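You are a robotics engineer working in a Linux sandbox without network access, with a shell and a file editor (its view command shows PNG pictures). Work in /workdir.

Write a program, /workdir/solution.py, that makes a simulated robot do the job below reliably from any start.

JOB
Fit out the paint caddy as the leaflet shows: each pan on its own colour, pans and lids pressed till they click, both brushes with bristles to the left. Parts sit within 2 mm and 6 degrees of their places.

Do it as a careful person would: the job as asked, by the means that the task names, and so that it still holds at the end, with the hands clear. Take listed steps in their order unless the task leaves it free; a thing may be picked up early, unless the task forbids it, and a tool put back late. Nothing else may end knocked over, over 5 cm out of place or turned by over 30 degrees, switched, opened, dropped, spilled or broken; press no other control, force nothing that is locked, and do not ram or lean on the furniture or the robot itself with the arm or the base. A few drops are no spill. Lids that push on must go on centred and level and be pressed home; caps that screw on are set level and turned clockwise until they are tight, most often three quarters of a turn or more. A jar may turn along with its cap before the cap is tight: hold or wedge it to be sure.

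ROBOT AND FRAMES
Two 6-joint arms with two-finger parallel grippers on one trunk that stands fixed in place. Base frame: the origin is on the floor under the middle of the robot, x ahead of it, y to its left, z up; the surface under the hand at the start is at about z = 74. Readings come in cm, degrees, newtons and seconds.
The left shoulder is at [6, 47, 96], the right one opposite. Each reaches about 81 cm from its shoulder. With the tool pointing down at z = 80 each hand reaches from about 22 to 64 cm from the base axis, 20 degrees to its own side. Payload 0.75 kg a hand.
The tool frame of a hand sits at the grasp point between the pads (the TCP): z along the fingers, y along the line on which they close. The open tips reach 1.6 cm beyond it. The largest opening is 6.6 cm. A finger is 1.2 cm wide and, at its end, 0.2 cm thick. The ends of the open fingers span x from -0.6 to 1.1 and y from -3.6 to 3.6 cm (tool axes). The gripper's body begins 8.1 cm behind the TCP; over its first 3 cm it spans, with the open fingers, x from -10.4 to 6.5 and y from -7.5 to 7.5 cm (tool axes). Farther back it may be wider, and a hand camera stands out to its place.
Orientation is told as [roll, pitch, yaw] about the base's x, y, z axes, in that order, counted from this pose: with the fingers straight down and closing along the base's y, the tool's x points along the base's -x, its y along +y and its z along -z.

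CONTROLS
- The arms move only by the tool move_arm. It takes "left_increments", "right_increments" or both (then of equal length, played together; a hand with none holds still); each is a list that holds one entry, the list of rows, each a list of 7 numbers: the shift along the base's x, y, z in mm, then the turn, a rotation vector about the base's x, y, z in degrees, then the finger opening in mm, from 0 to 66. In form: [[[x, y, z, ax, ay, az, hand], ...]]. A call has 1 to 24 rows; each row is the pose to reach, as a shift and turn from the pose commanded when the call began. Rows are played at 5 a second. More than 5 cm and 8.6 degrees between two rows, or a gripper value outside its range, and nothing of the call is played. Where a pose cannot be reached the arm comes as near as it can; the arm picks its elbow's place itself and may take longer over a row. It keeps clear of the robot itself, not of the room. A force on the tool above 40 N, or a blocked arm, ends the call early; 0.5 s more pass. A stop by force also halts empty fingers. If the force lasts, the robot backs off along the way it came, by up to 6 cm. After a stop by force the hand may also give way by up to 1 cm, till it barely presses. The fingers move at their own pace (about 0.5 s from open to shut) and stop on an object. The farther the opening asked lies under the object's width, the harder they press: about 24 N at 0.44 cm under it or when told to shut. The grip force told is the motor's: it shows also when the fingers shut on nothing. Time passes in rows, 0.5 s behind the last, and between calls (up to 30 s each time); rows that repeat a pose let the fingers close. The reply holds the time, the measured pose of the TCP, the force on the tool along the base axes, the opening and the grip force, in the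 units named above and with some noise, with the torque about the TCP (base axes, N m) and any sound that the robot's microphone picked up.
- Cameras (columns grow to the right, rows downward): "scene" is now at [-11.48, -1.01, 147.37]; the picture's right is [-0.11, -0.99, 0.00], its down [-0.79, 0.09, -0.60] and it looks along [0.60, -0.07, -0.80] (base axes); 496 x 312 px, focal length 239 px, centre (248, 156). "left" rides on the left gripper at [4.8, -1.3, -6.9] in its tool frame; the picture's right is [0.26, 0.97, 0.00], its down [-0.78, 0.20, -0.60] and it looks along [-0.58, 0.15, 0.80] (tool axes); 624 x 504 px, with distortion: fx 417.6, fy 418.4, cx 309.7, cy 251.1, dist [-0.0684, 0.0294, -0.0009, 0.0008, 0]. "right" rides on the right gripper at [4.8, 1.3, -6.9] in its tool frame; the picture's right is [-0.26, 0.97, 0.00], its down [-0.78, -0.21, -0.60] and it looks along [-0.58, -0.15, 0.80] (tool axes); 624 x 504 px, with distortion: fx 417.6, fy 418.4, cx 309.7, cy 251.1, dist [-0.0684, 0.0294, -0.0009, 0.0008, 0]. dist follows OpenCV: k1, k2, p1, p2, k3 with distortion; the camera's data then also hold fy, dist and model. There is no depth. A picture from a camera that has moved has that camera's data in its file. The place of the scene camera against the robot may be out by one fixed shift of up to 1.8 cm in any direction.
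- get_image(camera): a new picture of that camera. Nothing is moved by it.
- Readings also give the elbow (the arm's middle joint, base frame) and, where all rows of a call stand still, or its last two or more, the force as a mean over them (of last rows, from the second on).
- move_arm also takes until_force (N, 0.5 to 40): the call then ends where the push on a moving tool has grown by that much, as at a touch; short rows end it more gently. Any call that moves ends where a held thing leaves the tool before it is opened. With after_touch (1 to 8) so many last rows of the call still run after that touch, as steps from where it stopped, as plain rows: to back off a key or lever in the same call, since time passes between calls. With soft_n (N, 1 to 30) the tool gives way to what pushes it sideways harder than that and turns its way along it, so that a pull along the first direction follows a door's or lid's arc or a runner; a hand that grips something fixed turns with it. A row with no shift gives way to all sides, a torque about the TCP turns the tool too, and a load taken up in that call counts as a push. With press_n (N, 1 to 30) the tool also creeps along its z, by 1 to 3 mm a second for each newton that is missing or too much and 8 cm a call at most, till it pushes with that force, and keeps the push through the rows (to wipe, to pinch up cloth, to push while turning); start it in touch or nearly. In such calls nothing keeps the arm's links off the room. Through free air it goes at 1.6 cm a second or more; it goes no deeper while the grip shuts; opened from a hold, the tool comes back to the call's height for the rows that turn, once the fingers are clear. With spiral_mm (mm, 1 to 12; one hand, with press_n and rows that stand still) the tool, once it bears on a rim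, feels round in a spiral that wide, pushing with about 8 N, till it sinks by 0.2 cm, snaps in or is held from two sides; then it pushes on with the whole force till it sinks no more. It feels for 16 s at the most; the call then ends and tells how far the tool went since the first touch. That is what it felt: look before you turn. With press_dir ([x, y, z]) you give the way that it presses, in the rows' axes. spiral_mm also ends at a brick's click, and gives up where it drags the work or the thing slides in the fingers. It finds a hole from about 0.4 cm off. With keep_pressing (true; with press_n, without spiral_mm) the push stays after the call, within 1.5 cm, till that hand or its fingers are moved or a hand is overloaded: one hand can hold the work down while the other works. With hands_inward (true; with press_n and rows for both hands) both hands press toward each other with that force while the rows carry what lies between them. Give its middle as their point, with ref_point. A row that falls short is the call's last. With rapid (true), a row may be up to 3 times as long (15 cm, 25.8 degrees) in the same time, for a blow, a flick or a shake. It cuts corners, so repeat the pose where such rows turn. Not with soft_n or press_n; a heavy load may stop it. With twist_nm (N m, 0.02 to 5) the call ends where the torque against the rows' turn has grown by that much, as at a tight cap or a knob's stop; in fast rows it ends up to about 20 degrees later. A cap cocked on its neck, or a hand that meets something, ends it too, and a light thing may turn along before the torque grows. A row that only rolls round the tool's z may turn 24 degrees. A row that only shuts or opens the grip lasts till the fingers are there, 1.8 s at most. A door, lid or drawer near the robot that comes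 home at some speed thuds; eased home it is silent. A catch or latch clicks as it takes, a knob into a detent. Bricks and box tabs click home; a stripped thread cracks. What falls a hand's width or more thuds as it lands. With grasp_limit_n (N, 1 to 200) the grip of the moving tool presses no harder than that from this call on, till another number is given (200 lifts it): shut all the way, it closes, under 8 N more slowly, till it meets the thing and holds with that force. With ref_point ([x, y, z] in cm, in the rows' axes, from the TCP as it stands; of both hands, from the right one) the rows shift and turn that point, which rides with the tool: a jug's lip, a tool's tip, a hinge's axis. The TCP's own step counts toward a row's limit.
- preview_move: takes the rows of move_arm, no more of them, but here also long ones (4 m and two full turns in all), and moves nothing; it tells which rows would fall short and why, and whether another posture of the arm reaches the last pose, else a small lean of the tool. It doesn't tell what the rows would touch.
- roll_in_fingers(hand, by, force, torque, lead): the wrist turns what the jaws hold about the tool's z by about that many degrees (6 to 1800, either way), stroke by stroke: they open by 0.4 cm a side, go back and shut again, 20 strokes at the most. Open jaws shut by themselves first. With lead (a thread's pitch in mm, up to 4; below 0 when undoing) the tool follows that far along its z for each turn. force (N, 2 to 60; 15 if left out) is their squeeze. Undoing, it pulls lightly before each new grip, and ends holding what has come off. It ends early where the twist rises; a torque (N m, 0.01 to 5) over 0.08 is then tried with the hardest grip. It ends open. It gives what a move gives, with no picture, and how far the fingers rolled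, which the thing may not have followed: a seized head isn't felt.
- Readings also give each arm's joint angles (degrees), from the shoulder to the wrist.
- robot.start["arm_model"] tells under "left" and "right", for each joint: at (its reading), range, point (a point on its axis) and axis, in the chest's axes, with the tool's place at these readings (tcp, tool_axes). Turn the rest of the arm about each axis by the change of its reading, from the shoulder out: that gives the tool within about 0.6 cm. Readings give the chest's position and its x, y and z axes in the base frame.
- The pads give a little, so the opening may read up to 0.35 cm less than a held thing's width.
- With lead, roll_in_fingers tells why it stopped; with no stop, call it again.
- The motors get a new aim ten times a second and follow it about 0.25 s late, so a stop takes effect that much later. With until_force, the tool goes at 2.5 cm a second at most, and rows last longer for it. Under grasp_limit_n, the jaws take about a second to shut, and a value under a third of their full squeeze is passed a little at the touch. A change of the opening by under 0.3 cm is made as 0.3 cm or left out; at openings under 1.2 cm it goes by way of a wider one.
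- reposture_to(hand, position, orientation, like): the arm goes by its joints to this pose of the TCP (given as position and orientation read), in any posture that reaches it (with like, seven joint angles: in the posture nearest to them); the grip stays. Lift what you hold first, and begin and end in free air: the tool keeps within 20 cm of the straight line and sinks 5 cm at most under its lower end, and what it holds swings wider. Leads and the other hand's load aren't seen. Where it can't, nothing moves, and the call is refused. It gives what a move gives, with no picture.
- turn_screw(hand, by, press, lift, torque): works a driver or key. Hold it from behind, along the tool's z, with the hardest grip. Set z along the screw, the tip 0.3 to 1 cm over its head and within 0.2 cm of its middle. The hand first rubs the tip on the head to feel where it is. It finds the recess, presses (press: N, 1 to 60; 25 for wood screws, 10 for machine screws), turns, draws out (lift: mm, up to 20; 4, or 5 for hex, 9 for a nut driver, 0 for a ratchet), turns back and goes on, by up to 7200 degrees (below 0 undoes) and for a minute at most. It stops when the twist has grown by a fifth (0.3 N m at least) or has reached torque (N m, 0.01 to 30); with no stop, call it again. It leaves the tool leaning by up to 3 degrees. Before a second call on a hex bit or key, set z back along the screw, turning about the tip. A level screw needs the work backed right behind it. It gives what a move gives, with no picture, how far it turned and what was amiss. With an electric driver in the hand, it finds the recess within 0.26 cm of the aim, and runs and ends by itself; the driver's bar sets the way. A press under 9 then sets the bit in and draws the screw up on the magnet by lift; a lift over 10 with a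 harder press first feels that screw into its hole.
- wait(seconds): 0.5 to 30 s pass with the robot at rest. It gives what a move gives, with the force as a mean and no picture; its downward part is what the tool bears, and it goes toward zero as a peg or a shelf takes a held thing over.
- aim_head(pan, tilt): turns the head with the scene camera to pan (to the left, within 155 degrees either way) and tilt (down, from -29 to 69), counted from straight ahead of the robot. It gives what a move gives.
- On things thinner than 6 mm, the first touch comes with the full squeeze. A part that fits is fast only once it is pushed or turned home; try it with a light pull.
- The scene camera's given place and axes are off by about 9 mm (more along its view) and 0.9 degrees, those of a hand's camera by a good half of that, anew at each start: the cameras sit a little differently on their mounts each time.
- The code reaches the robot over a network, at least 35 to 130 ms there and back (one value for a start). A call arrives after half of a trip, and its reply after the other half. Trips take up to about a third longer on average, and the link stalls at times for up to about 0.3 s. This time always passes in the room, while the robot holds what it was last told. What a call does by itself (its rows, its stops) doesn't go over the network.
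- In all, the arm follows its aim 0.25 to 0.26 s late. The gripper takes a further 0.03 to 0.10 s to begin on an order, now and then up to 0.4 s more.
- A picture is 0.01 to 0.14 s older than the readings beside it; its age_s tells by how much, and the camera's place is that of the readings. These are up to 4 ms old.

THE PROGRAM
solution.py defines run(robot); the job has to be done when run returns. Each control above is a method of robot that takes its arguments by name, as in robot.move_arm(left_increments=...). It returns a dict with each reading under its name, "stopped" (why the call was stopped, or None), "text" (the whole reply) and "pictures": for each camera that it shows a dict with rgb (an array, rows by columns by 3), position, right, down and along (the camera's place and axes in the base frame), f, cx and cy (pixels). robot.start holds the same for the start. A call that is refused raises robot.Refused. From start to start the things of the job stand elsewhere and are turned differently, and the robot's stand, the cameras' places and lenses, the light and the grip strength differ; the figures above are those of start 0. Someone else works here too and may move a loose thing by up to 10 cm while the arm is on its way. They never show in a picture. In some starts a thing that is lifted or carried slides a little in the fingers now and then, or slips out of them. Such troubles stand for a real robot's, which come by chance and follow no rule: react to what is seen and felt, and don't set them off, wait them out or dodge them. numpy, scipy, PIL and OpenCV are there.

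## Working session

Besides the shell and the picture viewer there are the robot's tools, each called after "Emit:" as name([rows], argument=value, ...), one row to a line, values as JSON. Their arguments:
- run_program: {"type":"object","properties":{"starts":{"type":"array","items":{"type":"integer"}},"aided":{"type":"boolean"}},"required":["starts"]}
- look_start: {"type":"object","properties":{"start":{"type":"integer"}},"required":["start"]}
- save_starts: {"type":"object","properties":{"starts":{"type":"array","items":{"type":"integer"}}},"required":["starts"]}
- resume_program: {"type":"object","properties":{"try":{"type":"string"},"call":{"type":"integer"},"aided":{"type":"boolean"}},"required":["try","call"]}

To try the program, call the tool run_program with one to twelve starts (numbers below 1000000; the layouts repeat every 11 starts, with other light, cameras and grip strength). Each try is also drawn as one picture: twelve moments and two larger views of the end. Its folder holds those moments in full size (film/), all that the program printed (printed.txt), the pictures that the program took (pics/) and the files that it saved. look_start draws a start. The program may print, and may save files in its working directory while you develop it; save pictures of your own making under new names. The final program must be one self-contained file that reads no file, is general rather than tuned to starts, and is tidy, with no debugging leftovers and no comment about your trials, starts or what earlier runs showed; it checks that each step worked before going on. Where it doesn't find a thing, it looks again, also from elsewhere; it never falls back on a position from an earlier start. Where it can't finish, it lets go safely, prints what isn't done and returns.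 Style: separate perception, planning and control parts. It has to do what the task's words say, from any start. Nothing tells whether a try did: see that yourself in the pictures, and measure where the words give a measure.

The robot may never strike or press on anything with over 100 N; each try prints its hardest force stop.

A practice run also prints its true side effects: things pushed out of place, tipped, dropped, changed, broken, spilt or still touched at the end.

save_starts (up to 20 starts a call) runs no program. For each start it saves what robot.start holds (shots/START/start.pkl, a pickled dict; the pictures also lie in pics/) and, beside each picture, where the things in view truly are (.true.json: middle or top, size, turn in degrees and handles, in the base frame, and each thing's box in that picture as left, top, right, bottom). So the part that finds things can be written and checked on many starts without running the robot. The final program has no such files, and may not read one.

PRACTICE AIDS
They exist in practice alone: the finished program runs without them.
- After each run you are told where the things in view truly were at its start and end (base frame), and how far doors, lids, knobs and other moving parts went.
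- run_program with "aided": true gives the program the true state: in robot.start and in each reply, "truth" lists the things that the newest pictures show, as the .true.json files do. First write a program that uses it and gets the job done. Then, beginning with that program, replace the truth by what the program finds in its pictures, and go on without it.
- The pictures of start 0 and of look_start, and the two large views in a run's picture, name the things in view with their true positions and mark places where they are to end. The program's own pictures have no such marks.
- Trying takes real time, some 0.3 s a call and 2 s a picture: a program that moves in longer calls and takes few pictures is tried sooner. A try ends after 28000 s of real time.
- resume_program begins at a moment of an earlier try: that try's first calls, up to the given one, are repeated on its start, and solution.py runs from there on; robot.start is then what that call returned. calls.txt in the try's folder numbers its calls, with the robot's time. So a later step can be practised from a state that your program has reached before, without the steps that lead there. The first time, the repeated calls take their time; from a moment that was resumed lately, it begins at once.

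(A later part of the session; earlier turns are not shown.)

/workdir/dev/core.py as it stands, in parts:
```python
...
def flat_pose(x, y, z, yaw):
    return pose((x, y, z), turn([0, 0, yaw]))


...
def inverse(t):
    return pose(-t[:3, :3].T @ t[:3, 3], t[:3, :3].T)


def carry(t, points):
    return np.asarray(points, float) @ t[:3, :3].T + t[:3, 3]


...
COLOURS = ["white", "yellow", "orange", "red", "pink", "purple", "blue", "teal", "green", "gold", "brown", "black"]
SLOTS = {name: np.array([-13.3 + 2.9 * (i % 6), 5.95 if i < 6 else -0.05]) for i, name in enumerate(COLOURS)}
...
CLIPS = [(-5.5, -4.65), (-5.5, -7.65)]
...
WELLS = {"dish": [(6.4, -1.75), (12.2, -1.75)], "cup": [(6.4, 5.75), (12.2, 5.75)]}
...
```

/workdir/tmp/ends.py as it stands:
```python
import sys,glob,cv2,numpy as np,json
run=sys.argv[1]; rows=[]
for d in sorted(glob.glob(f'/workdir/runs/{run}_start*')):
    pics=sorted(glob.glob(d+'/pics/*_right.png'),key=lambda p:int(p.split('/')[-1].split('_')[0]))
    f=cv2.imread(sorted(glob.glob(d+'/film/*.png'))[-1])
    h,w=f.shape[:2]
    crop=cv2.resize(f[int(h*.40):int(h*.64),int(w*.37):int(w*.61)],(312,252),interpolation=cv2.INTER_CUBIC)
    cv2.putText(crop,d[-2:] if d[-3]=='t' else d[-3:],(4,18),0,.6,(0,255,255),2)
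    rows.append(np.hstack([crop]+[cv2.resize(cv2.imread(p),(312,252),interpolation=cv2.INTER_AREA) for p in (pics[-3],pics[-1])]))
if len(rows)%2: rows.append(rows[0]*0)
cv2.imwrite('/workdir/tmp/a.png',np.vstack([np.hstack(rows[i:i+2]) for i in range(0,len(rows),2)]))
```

Emit:
run_program(starts=[91,92,93,94,95,96,97,98,99,100,101,102])

```text
start 91: the program ran to its end; ended at 948 s after 541 calls; force stops 0; side effects: none; picture: runs/033_start91/film.png
truly, at the start (base frame, cm): paint caddy middle [45.3, 10.9, 75.6], turned 35.0 degrees; steel water cup middle [47.5, -21.4, 75.8], turned 13.0 degrees; china mixing dish middle [58.8, -32.5, 74.9], turned 148.0 degrees; pocket brush middle [67.6, -14.2, 76.0], turned 149.0 degrees; steel water cup middle [36.8, -25.4, 75.8], turned -4.0 degrees; china mixing dish middle [30.5, -25.3, 74.9], turned 157.0 degrees; pocket brush middle [71.4, -16.4, 76.0], turned 149.0 degrees; white paint pan middle [54.9, 53.5, 74.8], turned -126.0 degrees; yellow paint pan middle [37.0, 41.2, 74.8], turned -53.0 degrees; orange paint pan middle [68.4, 40.6, 74.8], turned 175.0 degrees; red paint pan middle [47.4, 34.2, 74.8], turned 3.0 degrees; pink paint pan middle [72.3, 47.4, 74.8], turned -71.0 degrees; purple paint pan middle [32.3, 30.6, 74.8], turned 5.0 degrees; blue paint pan middle [53.5, 34.9, 74.8], turned 144.0 degrees; teal paint pan middle [55.7, 41.2, 74.8], turned -141.0 degrees; green paint pan middle [40.8, 36.0, 74.8], turned 53.0 degrees
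truly, at the end (base frame, cm): paint caddy middle [33.6, 2.7, 75.6], turned -90.0 degrees; steel water cup middle [39.3, -9.5, 77.1], turned 25.0 degrees; china mixing dish middle [31.7, -9.4, 76.2], turned -138.0 degrees; pocket brush middle [29.0, 8.3, 76.9], turned 179.0 degrees; steel water cup middle [39.3, -3.7, 77.1], turned 6.0 degrees; china mixing dish middle [31.8, -3.7, 76.2], turned -126.0 degrees; pocket brush middle [25.9, 8.4, 76.9], turned 179.0 degrees; white paint pan middle [39.6, 16.0, 76.1], turned 90.0 degrees; yellow paint pan middle [39.6, 13.1, 76.1], turned -90.0 degrees; orange paint pan middle [39.6, 10.2, 76.1], turned 90.0 degrees; red paint pan middle [39.6, 7.3, 76.1], turned -91.0 degrees; pink paint pan middle [39.5, 4.4, 76.1], turned 89.0 degrees; purple paint pan middle [39.5, 1.5, 76.1], turned -90.0 degrees; blue paint pan middle [33.6, 16.0, 76.1], turned 90.0 degrees; teal paint pan middle [33.6, 13.1, 76.1], turned 90.0 degrees; green paint pan middle [33.6, 10.2, 76.1], turned -90.0 degrees
Trying again: the fingers did not close on the purple
Trying again: a part is not where it was
The caddy is fitted out.

start 92: the program ran to its end; ended at 874 s after 500 calls; force stops 0; side effects: none; picture: runs/033_start92/film.png
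truly, at the start (base frame, cm): paint caddy middle [55.0, 6.6, 75.6], turned -144.0 degrees; steel water cup middle [35.9, -16.9, 75.8], turned 168.0 degrees; china mixing dish middle [61.2, -25.5, 74.9], turned 18.0 degrees; pocket brush middle [67.5, -19.3, 76.0], turned 174.0 degrees; steel water cup middle [62.2, -13.9, 75.8], turned 2.0 degrees; china mixing dish middle [61.6, -40.9, 74.9], turned 108.0 degrees; pocket brush middle [71.9, -19.7, 76.0], turned 174.0 degrees; white paint pan middle [48.0, 59.9, 74.8], turned 67.0 degrees; yellow paint pan middle [38.0, 29.9, 74.8], turned -73.0 degrees; orange paint pan middle [67.1, 38.3, 74.8], turned -25.0 degrees; red paint pan middle [55.2, 28.8, 74.8], turned 7.0 degrees; pink paint pan middle [46.9, 45.0, 74.8], turned -108.0 degrees; purple paint pan middle [46.5, 25.8, 74.8], turned 94.0 degrees; blue paint pan middle [60.9, 32.6, 74.8], turned 113.0 degrees; teal paint pan middle [73.7, 45.5, 74.8], turned -55.0 degrees; green paint pan middle [44.7, 33.3, 74.8], turned -110.0 degrees
truly, at the end (base frame, cm): paint caddy middle [33.7, 2.0, 75.6], turned -89.0 degrees; steel water cup middle [39.5, -4.3, 77.1], turned -147.0 degrees; china mixing dish middle [32.2, -10.2, 76.2], turned -45.0 degrees; pocket brush middle [29.0, 7.5, 76.9], turned -179.0 degrees; china mixing dish middle [32.1, -4.4, 76.2], turned -166.0 degrees; pocket brush middle [26.0, 7.3, 76.9], turned -179.0 degrees; white paint pan middle [39.4, 15.4, 76.1], turned -89.0 degrees; yellow paint pan middle [39.4, 12.5, 76.1], turned -89.0 degrees; orange paint pan middle [39.5, 9.6, 76.1], turned -89.0 degrees; red paint pan middle [39.6, 6.7, 76.1], turned -89.0 degrees; pink paint pan middle [39.6, 3.8, 76.1], turned 91.0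 degrees; purple paint pan middle [39.7, 0.9, 76.1], turned 91.0 degrees; blue paint pan middle [33.4, 15.3, 76.1], turned 91.0 degrees; teal paint pan middle [33.4, 12.4, 76.1], turned 91.0 degrees; green paint pan middle [33.5, 9.5, 76.1], turned -89.0 degrees; gold paint pan middle [33.6, 6.6, 76.1], turned -89.0 degrees
Trying again: the left arm was stopped in row 5 (left hand): the held thing left the tool; the commanded pose is now the measured one
The caddy is fitted out.

start 93: the program ran to its end; ended at 835 s after 481 calls; force stops 0; side effects: none; picture: runs/033_start93/film.png
truly, at the start (base frame, cm): paint caddy middle [47.8, 2.4, 75.6], turned -1.0 degrees; steel water cup middle [36.8, -34.2, 75.8], turned -126.0 degrees; china mixing dish middle [46.1, -41.6, 74.9], turned -141.0 degrees; pocket brush middle [66.4, -34.7, 76.0], turned -176.0 degrees; steel water cup middle [42.9, -12.2, 75.8], turned -103.0 degrees; china mixing dish middle [68.3, -21.6, 74.9], turned -25.0 degrees; pocket brush middle [70.7, -34.3, 76.0], turned -176.0 degrees; white paint pan middle [47.4, 31.2, 74.8], turned -138.0 degrees; orange paint pan middle [45.0, 16.8, 74.8], turned 138.0 degrees; red paint pan middle [51.1, 17.3, 74.8], turned -114.0 degrees; pink paint pan middle [62.9, 37.5, 74.8], turned -37.0 degrees; purple paint pan middle [27.7, 7.7, 74.8], turned -100.0 degrees; blue paint pan middle [49.3, 25.3, 74.8], turned -86.0 degrees; teal paint pan middle [51.3, 36.9, 74.8], turned -107.0 degrees; green paint pan middle [35.6, 22.5, 74.8], turned 70.0 degrees; gold paint pan middle [57.6, 24.6, 74.8], turned -78.0 degrees
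truly, at the end (base frame, cm): paint caddy middle [34.0, 2.2, 75.6], turned -89.0 degrees; china mixing dish middle [32.4, -4.2, 76.2], turned -47.0 degrees; pocket brush middle [29.2, 7.5, 76.9], turned -179.0 degrees; steel water cup middle [40.0, -10.0, 77.1], turned -103.0 degrees; china mixing dish middle [32.5, -10.1, 76.2], turned 44.0 degrees; pocket brush middle [26.2, 7.6, 76.9], turned -179.0 degrees; white paint pan middle [39.7, 15.6, 76.1], turned 91.0 degrees; yellow paint pan middle [39.7, 12.7, 76.1], turned -89.0 degrees; orange paint pan middle [39.8, 9.8, 76.1], turned 92.0 degrees; red paint pan middle [39.9, 6.9, 76.1], turned -89.0 degrees; pink paint pan middle [39.9, 4.0, 76.1], turned -89.0 degrees; purple paint pan middle [40.0, 1.1, 76.1], turned 91.0 degrees; blue paint pan middle [33.7, 15.5, 76.1], turned -88.0 degrees; teal paint pan middle [33.7, 12.6, 76.1], turned -89.0 degrees; green paint pan middle [33.8, 9.7, 76.1], turned 91.0 degrees; gold paint pan middle [33.9, 6.8, 76.1], turned -89.0 degrees
The caddy is fitted out.

start 94: the program ran to its end; ended at 903 s after 522 calls; force stops 0; side effects: none; picture: runs/033_start94/film.png
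truly, at the start (base frame, cm): paint caddy middle [55.3, 1.0, 75.6], turned -6.0 degrees; steel water cup middle [67.1, -38.9, 75.8], turned 162.0 degrees; china mixing dish middle [66.1, -26.3, 74.9], turned 137.0 degrees; pocket brush middle [72.0, -26.4, 76.0], turned 177.0 degrees; steel water cup middle [56.1, -18.6, 75.8], turned 78.0 degrees; china mixing dish middle [64.0, -48.1, 74.9], turned -113.0 degrees; pocket brush middle [76.4, -26.5, 76.0], turned 177.0 degrees; white paint pan middle [43.5, 47.1, 74.8], turned 145.0 degrees; yellow paint pan middle [32.9, 33.0, 74.8], turned -106.0 degrees; orange paint pan middle [53.7, 30.4, 74.8], turned -123.0 degrees; red paint pan middle [59.4, 18.9, 74.8], turned 108.0 degrees; pink paint pan middle [62.9, 45.6, 74.8], turned 74.0 degrees; purple paint pan middle [32.1, 12.5, 74.8], turned 28.0 degrees; blue paint pan middle [53.9, 21.5, 74.8], turned 94.0 degrees; teal paint pan middle [63.9, 27.2, 74.8], turned 139.0 degrees; green paint pan middle [39.1, 24.6, 74.8], turned 71.0 degrees
truly, at the end (base frame, cm): paint caddy middle [33.7, 2.8, 75.6], turned -87.0 degrees; china mixing dish middle [32.6, -9.4, 76.2], turned -150.0 degrees; pocket brush middle [28.8, 8.0, 76.9], turned -177.0 degrees; china mixing dish middle [32.3, -3.7, 76.2], turned -18.0 degrees; pocket brush middle [25.8, 8.0, 76.9], turned -177.0 degrees; white paint pan middle [39.0, 16.4, 76.1], turned 93.0 degrees; yellow paint pan middle [39.1, 13.5, 76.1], turned -87.0 degrees; orange paint pan middle [39.3, 10.6, 76.1], turned 93.0 degrees; red paint pan middle [39.4, 7.7, 76.1], turned 93.0 degrees; pink paint pan middle [39.6, 4.8, 76.1], turned -87.0 degrees; purple paint pan middle [39.7, 1.9, 76.1], turned -87.0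 degrees; blue paint pan middle [33.0, 16.1, 76.1], turned 93.0 degrees; teal paint pan middle [33.1, 13.2, 76.1], turned 93.0 degrees; green paint pan middle [33.3, 10.3, 76.1], turned 93.0 degrees; gold paint pan middle [33.4, 7.4, 76.1], turned -87.0 degrees; brown paint pan middle [33.6, 4.5, 76.1], turned 93.0 degrees
Trying again: the fingers did not close on the black
Trying again: a part is not where it was
The caddy is fitted out.

start 95: the program ran to its end; ended at 970 s after 558 calls; force stops 0; side effects: none; picture: runs/033_start95/film.png
truly, at the start (base frame, cm): paint caddy middle [55.1, -8.7, 75.6], turned 91.0 degrees; steel water cup middle [70.2, -23.8, 75.8], turned 44.0 degrees; china mixing dish middle [34.1, -37.4, 74.9], turned 84.0 degrees; pocket brush middle [61.1, -37.0, 76.0], turned 176.0 degrees; steel water cup middle [32.9, -11.6, 75.8], turned -121.0 degrees; china mixing dish middle [72.2, -54.4, 74.9], turned -156.0 degrees; pocket brush middle [65.5, -37.2, 76.0], turned 176.0 degrees; white paint pan middle [53.3, 33.0, 74.8], turned -120.0 degrees; yellow paint pan middle [44.9, 28.5, 74.8], turned -60.0 degrees; orange paint pan middle [63.2, 25.2, 74.8], turned -9.0 degrees; red paint pan middle [51.7, 12.4, 74.8], turned -102.0 degrees; pink paint pan middle [61.4, 33.0, 74.8], turned -48.0 degrees; purple paint pan middle [41.6, 10.5, 74.8], turned 91.0 degrees; blue paint pan middle [57.7, 18.8, 74.8], turned -104.0 degrees; teal paint pan middle [72.5, 29.0, 74.8], turned 168.0 degrees; green paint pan middle [45.6, 16.3, 74.8], turned 173.0 degrees
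truly, at the end (base frame, cm): paint caddy middle [33.8, 2.3, 75.6], turned -87.0 degrees; steel water cup middle [40.1, -9.6, 77.1], turned 116.0 degrees; china mixing dish middle [32.4, -4.1, 76.2], turned 170.0 degrees; pocket brush middle [29.0, 7.7, 76.9], turned 3.0 degrees; steel water cup middle [39.9, -3.8, 77.1], turned -71.0 degrees; china mixing dish middle [32.7, -9.9, 76.2], turned -57.0 degrees; pocket brush middle [25.9, 7.5, 76.9], turned -178.0 degrees; white paint pan middle [39.2, 15.9, 76.1], turned 93.0 degrees; yellow paint pan middle [39.3, 13.0, 76.1], turned -88.0 degrees; orange paint pan middle [39.4, 10.1, 76.1], turned -87.0 degrees; red paint pan middle [39.5, 7.2, 76.1], turned -87.0 degrees; pink paint pan middle [39.7, 4.3, 76.1], turned -87.0 degrees; purple paint pan middle [39.8, 1.4, 76.1], turned 93.0 degrees; blue paint pan middle [33.2, 15.6, 76.1], turned -87.0 degrees; teal paint pan middle [33.3, 12.7, 76.1], turned 93.0 degrees; green paint pan middle [33.4, 9.8, 76.1], turned 93.0 degrees
Trying again: the fingers did not close on the yellow
Trying again: a part is not where it was
The caddy is fitted out.

start 96: the program ran to its end; ended at 818 s after 494 calls; force stops 0; side effects: none; picture: runs/033_start96/film.png
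truly, at the start (base frame, cm): paint caddy middle [60.4, 2.0, 75.6], turned -88.0 degrees; steel water cup middle [41.3, -19.9, 75.8], turned 157.0 degrees; china mixing dish middle [52.3, -21.0, 74.9], turned 47.0 degrees; pocket brush middle [70.1, -30.9, 76.0], turned -178.0 degrees; steel water cup middle [43.0, -8.5, 75.8], turned 121.0 degrees; china mixing dish middle [41.0, -29.6, 74.9], turned -77.0 degrees; pocket brush middle [74.5, -30.6, 76.0], turned -178.0 degrees; white paint pan middle [48.8, 42.8, 74.8], turned 46.0 degrees; yellow paint pan middle [42.1, 33.9, 74.8], turned 111.0 degrees; orange paint pan middle [59.6, 29.0, 74.8], turned 102.0 degrees; red paint pan middle [46.2, 14.4, 74.8], turned -139.0 degrees; pink paint pan middle [61.0, 44.3, 74.8], turned 155.0 degrees; purple paint pan middle [37.1, 23.0, 74.8], turned -134.0 degrees; blue paint pan middle [47.7, 23.1, 74.8], turned -171.0 degrees; teal paint pan middle [66.2, 39.7, 74.8], turned -112.0 degrees; green paint pan middle [52.6, 22.9, 74.8], turned -106.0 degrees
truly, at the end (base frame, cm): paint caddy middle [33.4, 3.1, 75.6], turned -89.0 degrees; steel water cup middle [39.5, -8.9, 77.1], turned 163.0 degrees; china mixing dish middle [32.1, -9.2, 76.2], turned 64.0 degrees; pocket brush middle [28.7, 8.5, 76.9], turned -179.0 degrees; steel water cup middle [39.3, -3.2, 77.1], turned 106.0 degrees; china mixing dish middle [31.9, -3.3, 76.2], turned 17.0 degrees; pocket brush middle [25.7, 8.4, 76.9], turned -179.0 degrees; white paint pan middle [39.1, 16.5, 76.1], turned -88.0 degrees; yellow paint pan middle [39.1, 13.6, 76.1], turned 91.0 degrees; orange paint pan middle [39.2, 10.7, 76.1], turned 91.0 degrees; red paint pan middle [39.3, 7.8, 76.1], turned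 -88.0 degrees; pink paint pan middle [39.4, 4.9, 76.1], turned 91.0 degrees; purple paint pan middle [39.4, 2.0, 76.1], turned 91.0 degrees; blue paint pan middle [33.1, 16.4, 76.1], turned 92.0 degrees; teal paint pan middle [33.1, 13.5, 76.1], turned 91.0 degrees; green paint pan middle [33.2, 10.6, 76.1], turned -88.0 degrees
Trying again: the fingers did not close on the cup
Trying again: a part is not where it was
The caddy is fitted out.

start 97: the program ran to its end; ended at 887 s after 509 calls; force stops 0; side effects: none; picture: runs/033_start97/film.png
truly, at the start (base frame, cm): paint caddy middle [43.9, -6.1, 75.6], turned 5.0 degrees; steel water cup middle [41.8, -47.1, 75.8], turned -104.0 degrees; china mixing dish middle [34.3, -41.7, 74.9], turned 108.0 degrees; pocket brush middle [64.4, -32.9, 76.0], turned 156.0 degrees; steel water cup middle [51.6, -33.1, 75.8], turned -165.0 degrees; china mixing dish middle [31.5, -28.7, 74.9], turned -88.0 degrees; pocket brush middle [68.5, -34.6, 76.0], turned 156.0 degrees; white paint pan middle [45.8, 40.0, 74.8], turned 176.0 degrees; yellow paint pan middle [29.7, 27.1, 74.8], turned -109.0 degrees; orange paint pan middle [55.5, 22.0, 74.8], turned 152.0 degrees; red paint pan middle [43.7, 9.3, 74.8], turned 23.0 degrees; pink paint pan middle [52.5, 40.2, 74.8], turned -37.0 degrees; purple paint pan middle [49.2, 15.7, 74.8], turned 163.0 degrees; blue paint pan middle [40.2, 16.8, 74.8], turned 0.0 degrees; teal paint pan middle [66.6, 32.6, 74.8], turned 106.0 degrees; green paint pan middle [43.4, 27.2, 74.8], turned 5.0 degrees
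truly, at the end (base frame, cm): paint caddy middle [33.4, 2.6, 75.6], turned -86.0 degrees; steel water cup middle [39.6, -3.4, 77.1], turned -55.0 degrees; china mixing dish middle [32.1, -3.9, 76.2], turned -155.0 degrees; pocket brush middle [28.4, 7.9, 76.9], turned -176.0 degrees; steel water cup middle [40.0, -9.2, 77.1], turned -132.0 degrees; china mixing dish middle [32.5, -9.7, 76.2], turned -72.0 degrees; pocket brush middle [25.4, 7.6, 76.9], turned -176.0 degrees; white paint pan middle [38.4, 16.3, 76.1], turned 94.0 degrees; yellow paint pan middle [38.6, 13.4, 76.1], turned -86.0 degrees; orange paint pan middle [38.8, 10.5, 76.1], turned 94.0 degrees; red paint pan middle [39.0, 7.6, 76.1], turned 94.0 degrees; pink paint pan middle [39.2, 4.7, 76.1], turned -86.0 degrees; purple paint pan middle [39.4, 1.8, 76.1], turned 94.0 degrees; blue paint pan middle [32.4, 15.9, 76.1], turned -86.0 degrees; teal paint pan middle [32.6, 13.0, 76.1], turned 94.0 degrees; green paint pan middle [32.8, 10.1, 76.1], turned -86.0 degrees
Trying again: the fingers did not close on the orange
Trying again: a part is not where it was
The caddy is fitted out.

start 98: the program ran to its end; ended at 950 s after 525 calls; force stops 0; side effects: none; picture: runs/033_start98/film.png
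truly, at the start (base frame, cm): paint caddy middle [51.3, -2.5, 75.6], turned -2.0 degrees; steel water cup middle [41.4, -35.2, 75.8], turned -26.0 degrees; china mixing dish middle [28.3, -28.6, 74.9], turned 115.0 degrees; pocket brush middle [61.0, -35.0, 76.0], turned -172.0 degrees; steel water cup middle [66.7, -20.1, 75.8], turned 33.0 degrees; china mixing dish middle [75.0, -36.1, 74.9], turned -142.0 degrees; pocket brush middle [65.3, -34.3, 76.0], turned -172.0 degrees; white paint pan middle [53.2, 48.4, 74.8], turned -40.0 degrees; yellow paint pan middle [34.3, 32.1, 74.8], turned 162.0 degrees; orange paint pan middle [57.1, 30.5, 74.8], turned -132.0 degrees; red paint pan middle [55.6, 12.4, 74.8], turned -79.0 degrees; pink paint pan middle [56.2, 40.4, 74.8], turned 120.0 degrees; purple paint pan middle [41.6, 18.6, 74.8], turned 22.0 degrees; blue paint pan middle [51.0, 25.1, 74.8], turned -29.0 degrees; teal paint pan middle [74.1, 27.9, 74.8], turned -62.0 degrees; green paint pan middle [36.0, 14.8, 74.8], turned -43.0 degrees
truly, at the end (base frame, cm): paint caddy middle [33.0, 1.7, 75.6], turned -93.0 degrees; steel water cup middle [38.4, -4.9, 77.1], turned -5.0 degrees; china mixing dish middle [30.9, -4.5, 76.2], turned -168.0 degrees; pocket brush middle [28.6, 7.4, 76.9], turned 177.0 degrees; steel water cup middle [38.1, -10.8, 77.1], turned 99.0 degrees; china mixing dish middle [30.6, -10.4, 76.2], turned -3.0 degrees; pocket brush middle [25.6, 7.6, 76.9], turned 176.0 degrees; white paint pan middle [39.6, 14.7, 76.1], turned -92.0 degrees; yellow paint pan middle [39.4, 11.8, 76.1], turned 88.0 degrees; orange paint pan middle [39.3, 8.9, 76.1], turned 87.0 degrees; red paint pan middle [39.1, 6.0, 76.1], turned -92.0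 degrees; pink paint pan middle [39.0, 3.1, 76.1], turned 87.0 degrees; purple paint pan middle [38.9, 0.2, 76.1], turned 87.0 degrees; blue paint pan middle [33.6, 15.0, 76.1], turned -93.0 degrees; teal paint pan middle [33.4, 12.1, 76.1], turned 87.0 degrees; green paint pan middle [33.3, 9.2, 76.1], turned -93.0 degrees
Trying again: the right arm was stopped in row 6 (right hand): the held thing left the tool; the commanded pose is now the measured one
Trying again: the fingers did not close on the caddy
The caddy is fitted out.

start 99: the program ran to its end; ended at 899 s after 542 calls; force stops 0; side effects: none; picture: runs/033_start99/film.png
truly, at the start (base frame, cm): paint caddy middle [47.9, -3.4, 75.6], turned -95.0 degrees; steel water cup middle [47.0, -39.6, 75.8], turned -2.0 degrees; china mixing dish middle [48.0, -33.5, 74.9], turned 165.0 degrees; pocket brush middle [70.1, -23.8, 76.0], turned -178.0 degrees; steel water cup middle [48.1, -24.9, 75.8], turned 90.0 degrees; china mixing dish middle [53.0, -48.3, 74.9], turned 135.0 degrees; pocket brush middle [74.5, -23.5, 76.0], turned -178.0 degrees; white paint pan middle [46.8, 34.5, 74.8], turned -165.0 degrees; yellow paint pan middle [34.7, 33.8, 74.8], turned 124.0 degrees; orange paint pan middle [55.4, 21.3, 74.8], turned -80.0 degrees; red paint pan middle [47.8, 18.9, 74.8], turned 125.0 degrees; pink paint pan middle [48.4, 43.7, 74.8], turned -109.0 degrees; purple paint pan middle [37.7, 25.8, 74.8], turned 96.0 degrees; blue paint pan middle [63.0, 24.0, 74.8], turned -102.0 degrees; teal paint pan middle [54.1, 37.0, 74.8], turned 131.0 degrees; green paint pan middle [40.9, 20.0, 74.8], turned -86.0 degrees
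truly, at the end (base frame, cm): paint caddy middle [33.9, 2.7, 75.6], turned -93.0 degrees; china mixing dish middle [31.9, -3.6, 76.2], turned -157.0 degrees; pocket brush middle [29.6, 8.5, 76.9], turned 177.0 degrees; steel water cup middle [39.1, -9.7, 77.1], turned 102.0 degrees; china mixing dish middle [31.6, -9.3, 76.2], turned 179.0 degrees; pocket brush middle [26.5, 8.6, 76.9], turned 178.0 degrees; white paint pan middle [40.5, 15.7, 76.1], turned 88.0 degrees; yellow paint pan middle [40.4, 12.8, 76.1], turned 87.0 degrees; orange paint pan middle [40.2, 9.9, 76.1], turned -92.0 degrees; red paint pan middle [40.1, 7.0, 76.1], turned 88.0 degrees; pink paint pan middle [40.0, 4.1, 76.1], turned 87.0 degrees; purple paint pan middle [39.8, 1.2, 76.1], turned 87.0 degrees; blue paint pan middle [34.5, 16.0, 76.1], turned -93.0 degrees; teal paint pan middle [34.4, 13.1, 76.1], turned 87.0 degrees; green paint pan middle [34.2, 10.2, 76.1], turned -92.0 degrees; gold paint pan middle [34.1, 7.3, 76.1], turned 88.0 degrees
Trying again: a part is not where it was
The caddy is fitted out.

start 100: the program ran to its end; ended at 826 s after 494 calls; force stops 0; side effects: none; picture: runs/033_start100/film.png
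truly, at the start (base frame, cm): paint caddy middle [47.5, -4.2, 75.6], turned -82.0 degrees; steel water cup middle [65.2, -5.4, 75.8], turned 20.0 degrees; china mixing dish middle [51.0, -45.1, 74.9], turned 88.0 degrees; pocket brush middle [66.8, -31.8, 76.0], turned -158.0 degrees; steel water cup middle [40.8, -45.3, 75.8], turned -96.0 degrees; china mixing dish middle [63.2, -48.4, 74.9], turned -156.0 degrees; pocket brush middle [70.9, -30.0, 76.0], turned -158.0 degrees; white paint pan middle [52.7, 41.8, 74.8], turned -75.0 degrees; yellow paint pan middle [36.9, 32.4, 74.8], turned 85.0 degrees; orange paint pan middle [59.8, 28.2, 74.8], turned -119.0 degrees; red paint pan middle [58.0, 19.5, 74.8], turned -74.0 degrees; pink paint pan middle [60.2, 34.7, 74.8], turned -60.0 degrees; purple paint pan middle [33.5, 16.8, 74.8], turned 35.0 degrees; blue paint pan middle [46.5, 28.0, 74.8], turned 141.0 degrees; teal paint pan middle [68.2, 25.9, 74.8], turned 145.0 degrees; green paint pan middle [52.4, 23.2, 74.8], turned -156.0 degrees
truly, at the end (base frame, cm): paint caddy middle [34.0, 2.0, 75.6], turned -87.0 degrees; china mixing dish middle [32.7, -4.5, 76.2], turned 178.0 degrees; pocket brush middle [29.2, 7.2, 76.9], turned -177.0 degrees; china mixing dish middle [33.0, -10.3, 76.2], turned -45.0 degrees; pocket brush middle [26.1, 7.1, 76.9], turned -177.0 degrees; white paint pan middle [39.2, 15.6, 76.1], turned -87.0 degrees; yellow paint pan middle [39.4, 12.7, 76.1], turned 94.0 degrees; orange paint pan middle [39.6, 9.8, 76.1], turned 93.0 degrees; red paint pan middle [39.7, 6.9, 76.1], turned 94.0 degrees; pink paint pan middle [39.9, 4.0, 76.1], turned -87.0 degrees; purple paint pan middle [40.1, 1.1, 76.1], turned 93.0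 degrees; blue paint pan middle [33.2, 15.3, 76.1], turned 93.0 degrees; teal paint pan middle [33.4, 12.4, 76.1], turned 93.0 degrees; green paint pan middle [33.6, 9.5, 76.1], turned 93.0 degrees; gold paint pan middle [33.7, 6.6, 76.1], turned 94.0 degrees; brown paint pan middle [33.9, 3.7, 76.1], turned -86.0 degrees
The caddy is fitted out.

start 101: the program ran to its end; ended at 916 s after 563 calls; force stops 0; side effects: none; picture: runs/033_start101/film.png
truly, at the start (base frame, cm): paint caddy middle [56.9, 8.1, 75.6], turned -88.0 degrees; steel water cup middle [38.5, 9.4, 75.8], turned -60.0 degrees; china mixing dish middle [37.1, -34.2, 74.9], turned 136.0 degrees; pocket brush middle [63.7, -23.0, 76.0], turned -168.0 degrees; steel water cup middle [53.5, -26.9, 75.8], turned -173.0 degrees; china mixing dish middle [39.9, -12.5, 74.9], turned -137.0 degrees; pocket brush middle [68.0, -22.0, 76.0], turned -168.0 degrees; white paint pan middle [51.0, 41.0, 74.8], turned -142.0 degrees; yellow paint pan middle [31.5, 32.2, 74.8], turned -125.0 degrees; orange paint pan middle [67.5, 32.7, 74.8], turned -11.0 degrees; red paint pan middle [55.5, 29.8, 74.8], turned 36.0 degrees; pink paint pan middle [63.9, 52.9, 74.8], turned -67.0 degrees; purple paint pan middle [39.5, 19.5, 74.8], turned -28.0 degrees; blue paint pan middle [57.7, 36.5, 74.8], turned 71.0 degrees; teal paint pan middle [69.8, 41.0, 74.8], turned 167.0 degrees; green paint pan middle [41.5, 32.6, 74.8], turned 165.0 degrees
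truly, at the end (base frame, cm): paint caddy middle [34.7, 2.4, 75.6], turned -88.0 degrees; steel water cup middle [40.7, -3.8, 77.1], turned -28.0 degrees; china mixing dish middle [33.2, -4.1, 76.2], turned -138.0 degrees; pocket brush middle [29.9, 7.7, 76.9], turned -178.0 degrees; steel water cup middle [40.9, -9.6, 77.1], turned -149.0 degrees; china mixing dish middle [33.4, -9.9, 76.2], turned 180.0 degrees; pocket brush middle [26.9, 7.7, 76.9], turned -178.0 degrees; white paint pan middle [40.2, 15.9, 76.1], turned 93.0 degrees; yellow paint pan middle [40.3, 13.0, 76.1], turned -88.0 degrees; orange paint pan middle [40.4, 10.1, 76.1], turned -88.0 degrees; red paint pan middle [40.5, 7.2, 76.1], turned -88.0 degrees; pink paint pan middle [40.6, 4.3, 76.1], turned -88.0 degrees; purple paint pan middle [40.7, 1.4, 76.1], turned -88.0 degrees; blue paint pan middle [34.2, 15.7, 76.1], turned -88.0 degrees; teal paint pan middle [34.3, 12.8, 76.1], turned 92.0 degrees; green paint pan middle [34.4, 9.9, 76.1], turned 92.0 degrees
Trying again: the fingers did not close on the teal
Trying again: a part is not where it was
The caddy is fitted out.

start 102: the program ran to its end; ended at 881 s after 505 calls; force stops 0; side effects: none; picture: runs/033_start102/film.png
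truly, at the start (base frame, cm): paint caddy middle [45.3, 10.9, 75.6], turned 35.0 degrees; steel water cup middle [47.5, -21.3, 75.8], turned 13.0 degrees; china mixing dish middle [58.8, -32.5, 74.9], turned 148.0 degrees; pocket brush middle [67.6, -14.2, 76.0], turned 149.0 degrees; steel water cup middle [36.8, -25.4, 75.8], turned -4.0 degrees; china mixing dish middle [30.5, -25.3, 74.9], turned 157.0 degrees; pocket brush middle [71.4, -16.4, 76.0], turned 149.0 degrees; white paint pan middle [54.9, 53.5, 74.8], turned -126.0 degrees; yellow paint pan middle [37.0, 41.2, 74.8], turned -53.0 degrees; orange paint pan middle [68.3, 40.6, 74.8], turned 175.0 degrees; red paint pan middle [47.4, 34.2, 74.8], turned 3.0 degrees; pink paint pan middle [72.3, 47.4, 74.8], turned -71.0 degrees; purple paint pan middle [32.3, 30.6, 74.8], turned 5.0 degrees; blue paint pan middle [53.5, 35.0, 74.8], turned 144.0 degrees; teal paint pan middle [55.6, 41.2, 74.8], turned -141.0 degrees; green paint pan middle [40.8, 36.0, 74.8], turned 53.0 degrees
truly, at the end (base frame, cm): paint caddy middle [33.7, 2.5, 75.6], turned -90.0 degrees; steel water cup middle [39.4, -9.8, 77.1], turned 24.0 degrees; china mixing dish middle [32.0, -9.7, 76.2], turned 176.0 degrees; pocket brush middle [29.1, 8.0, 76.9], turned 180.0 degrees; steel water cup middle [39.5, -3.9, 77.1], turned 8.0 degrees; china mixing dish middle [32.0, -3.9, 76.2], turned -126.0 degrees; pocket brush middle [26.0, 8.0, 76.9], turned -180.0 degrees; white paint pan middle [39.7, 15.8, 76.1], turned 90.0 degrees; yellow paint pan middle [39.7, 12.9, 76.1], turned -90.0 degrees; orange paint pan middle [39.7, 10.0, 76.1], turned 91.0 degrees; red paint pan middle [39.7, 7.1, 76.1], turned -90.0 degrees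; pink paint pan middle [39.7, 4.2, 76.1], turned -90.0 degrees; purple paint pan middle [39.7, 1.3, 76.1], turned -90.0 degrees; blue paint pan middle [33.7, 15.8, 76.1], turned 90.0 degrees; teal paint pan middle [33.7, 12.9, 76.1], turned 90.0 degrees; green paint pan middle [33.7, 10.0, 76.1], turned -90.0 degrees
The caddy is fitted out.
```

```bash
cd /workdir; python3 tmp/ends.py 033; ls runs/033_start95 runs/033_start95/film; cat > tmp/meas.py <<'E'
import sys; sys.path.insert(0,'/workdir/dev')
from rec import *
# caddy x,y,yaw ; pans (white.. in order) ; dishes ; cups ; brushes   (typed from the run's reply)
D={
91:((33.6,2.7,-90),[(39.6,16.0),(39.6,13.1),(39.6,10.2),(39.6,7.3),(39.5,4.4),(39.5,1.5),(33.6,16.0),(33.6,13.1),(33.6,10.2)],[(31.7,-9.4),(31.8,-3.7)],[(39.3,-9.5),(39.3,-3.7)],[(29.0,8.3),(25.9,8.4)]),
92:((33.7,2.0,-89),[(39.4,15.4),(39.4,12.5),(39.5,9.6),(39.6,6.7),(39.6,3.8),(39.7,.9),(33.4,15.3),(33.4,12.4),(33.5,9.5),(33.6,6.6)],[(32.2,-10.2),(32.1,-4.4)],[(39.5,-4.3)],[(29.0,7.5),(26.0,7.3)]),
93:((34.0,2.2,-89),[(39.7,15.6),(39.7,12.7),(39.8,9.8),(39.9,6.9),(39.9,4.0),(40.0,1.1),(33.7,15.5),(33.7,12.6),(33.8,9.7),(33.9,6.8)],[(32.4,-4.2),(32.5,-10.1)],[(40.0,-10.0)],[(29.2,7.5),(26.2,7.6)]),
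94:((33.7,2.8,-87),[(39.0,16.4),(39.1,13.5),(39.3,10.6),(39.4,7.7),(39.6,4.8),(39.7,1.9),(33.0,16.1),(33.1,13.2),(33.3,10.3),(33.4,7.4),(33.6,4.5)],[(32.6,-9.4),(32.3,-3.7)],[],[(28.8,8.0),(25.8,8.0)]),
95:((33.8,2.3,-87),[(39.2,15.9),(39.3,13.0),(39.4,10.1),(39.5,7.2),(39.7,4.3),(39.8,1.4),(33.2,15.6),(33.3,12.7),(33.4,9.8)],[(32.4,-4.1),(32.7,-9.9)],[(40.1,-9.6),(39.9,-3.8)],[(29.0,7.7),(25.9,7.5)]),
96:((33.4,3.1,-89),[(39.1,16.5),(39.1,13.6),(39.2,10.7),(39.3,7.8),(39.4,4.9),(39.4,2.0),(33.1,16.4),(33.1,13.5),(33.2,10.6)],[(32.1,-9.2),(31.9,-3.3)],[(39.5,-8.9),(39.3,-3.2)],[(28.7,8.5),(25.7,8.4)]),
97:((33.4,2.6,-86),[(38.4,16.3),(38.6,13.4),(38.8,10.5),(39.0,7.6),(39.2,4.7),(39.4,1.8),(32.4,15.9),(32.6,13.0),(32.8,10.1)],[(32.1,-3.9),(32.5,-9.7)],[(39.6,-3.4),(40.0,-9.2)],[(28.4,7.9),(25.4,7.6)]),
98:((33.0,1.7,-93),[(39.6,14.7),(39.4,11.8),(39.3,8.9),(39.1,6.0),(39.0,3.1),(38.9,.2),(33.6,15.0),(33.4,12.1),(33.3,9.2)],[(30.9,-4.5),(30.6,-10.4)],[(38.4,-4.9),(38.1,-10.8)],[(28.6,7.4),(25.6,7.6)]),
99:((33.9,2.7,-93),[(40.5,15.7),(40.4,12.8),(40.2,9.9),(40.1,7.0),(40.0,4.1),(39.8,1.2),(34.5,16.0),(34.4,13.1),(34.2,10.2),(34.1,7.3)],[(31.9,-3.6),(31.6,-9.3)],[(39.1,-9.7)],[(29.6,8.5),(26.5,8.6)]),
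100:((34.0,2.0,-87),[(39.2,15.6),(39.4,12.7),(39.6,9.8),(39.7,6.9),(39.9,4.0),(40.1,1.1),(33.2,15.3),(33.4,12.4),(33.6,9.5),(33.7,6.6),(33.9,3.7)],[(32.7,-4.5),(33.0,-10.3)],[],[(29.2,7.2),(26.1,7.1)]),
101:((34.7,2.4,-88),[(40.2,15.9),(40.3,13.0),(40.4,10.1),(40.5,7.2),(40.6,4.3),(40.7,1.4),(34.2,15.7),(34.3,12.8),(34.4,9.9)],[(33.2,-4.1),(33.4,-9.9)],[(40.7,-3.8),(40.9,-9.6)],[(29.9,7.7),(26.9,7.7)]),
102:((33.7,2.5,-90),[(39.7,15.8),(39.7,12.9),(39.7,10.0),(39.7,7.1),(39.7,4.2),(39.7,1.3),(33.7,15.8),(33.7,12.9),(33.7,10.0)],[(32.0,-9.7),(32.0,-3.9)],[(39.4,-9.8),(39.5,-3.9)],[(29.1,8.0),(26.0,8.0)]),
}
for s,(c,pans,dishes,cups,brushes) in D.items():
    S=np.array([SLOTS[k] for k in COLOURS[:len(pans)]])
    def loc(v,p): return carry(inverse(flat_pose(v[0],v[1],0,v[2])),np.c_[np.array(p).reshape(-1,2),np.zeros(len(p))])[:,:2]
    v=least_squares(lambda v: np.r_[(loc(v,pans)-S).ravel(),v[:2]-np.array(c[:2])],c).x
    near=lambda p,T:[min((q-np.array(T)),key=np.linalg.norm) for q in loc(v,p)]
    print(s,'pans',np.abs(loc(v,pans)-S).max().round(2),'dish',[round(float(np.linalg.norm(x)),2) for x in near(dishes,WELLS['dish'])],'cup',[round(float(np.linalg.norm(x)),2) for x in near(cups,WELLS['cup'])],'brush',np.array(near(brushes,CLIPS)).ravel())
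E
python3 tmp/meas.py
```

```text
runs/033_start95:
calls.txt
film
film.png
pics
printed.txt
solution.py

runs/033_start95/film:
00_0s.png
01_38s.png
02_68s.png
03_112s.png
04_168s.png
05_241s.png
06_306s.png
07_429s.png
08_593s.png
09_772s.png
10_858s.png
11_970s.png
91 pans 0.05 dish [0.11, 0.03] cup [0.02, 0.02] brush [-0.06  0.03 -0.15 -0.07]
92 pans 0.05 dish [0.04, 0.05] cup [0.08] brush [-0.1   0.06  0.04  0.05]
93 pans 0.05 dish [0.05, 0.06] cup [0.11] brush [ 0.09 -0.05 -0.07 -0.04]
94 pans 0.04 dish [0.07, 0.03] cup [] brush [ 0.07  0.01 -0.08  0.01]
95 pans 0.05 dish [0.07, 0.11] cup [0.01, 0.07] brush [-0.08  0.09 -0.01 -0.02]
96 pans 0.07 dish [0.17, 0.1] cup [0.11, 0.01] brush [-0.02  0.05  0.02  0.05]
97 pans 0.02 dish [0.03, 0.03] cup [0.05, 0.06] brush [-0.12  0.05 -0.03  0.03]
98 pans 0.05 dish [0.11, 0.04] cup [0.07, 0.05] brush [ 0.02 -0.   -0.03 -0.01]
99 pans 0.05 dish [0.04, 0.1] cup [0.07] brush [-0.08  0.05 -0.03 -0.05]
100 pans 0.05 dish [0.05, 0.03] cup [] brush [ 0.03  0.11 -0.04  0.01]
101 pans 0.01 dish [0.05, 0.06] cup [0.03, 0.03] brush [ 0.04  0.03 -0.06  0.03]
102 pans 0.01 dish [0.02, 0.02] cup [0.12, 0.02] brush [ 0.01  0.01  0.01 -0.09]
```

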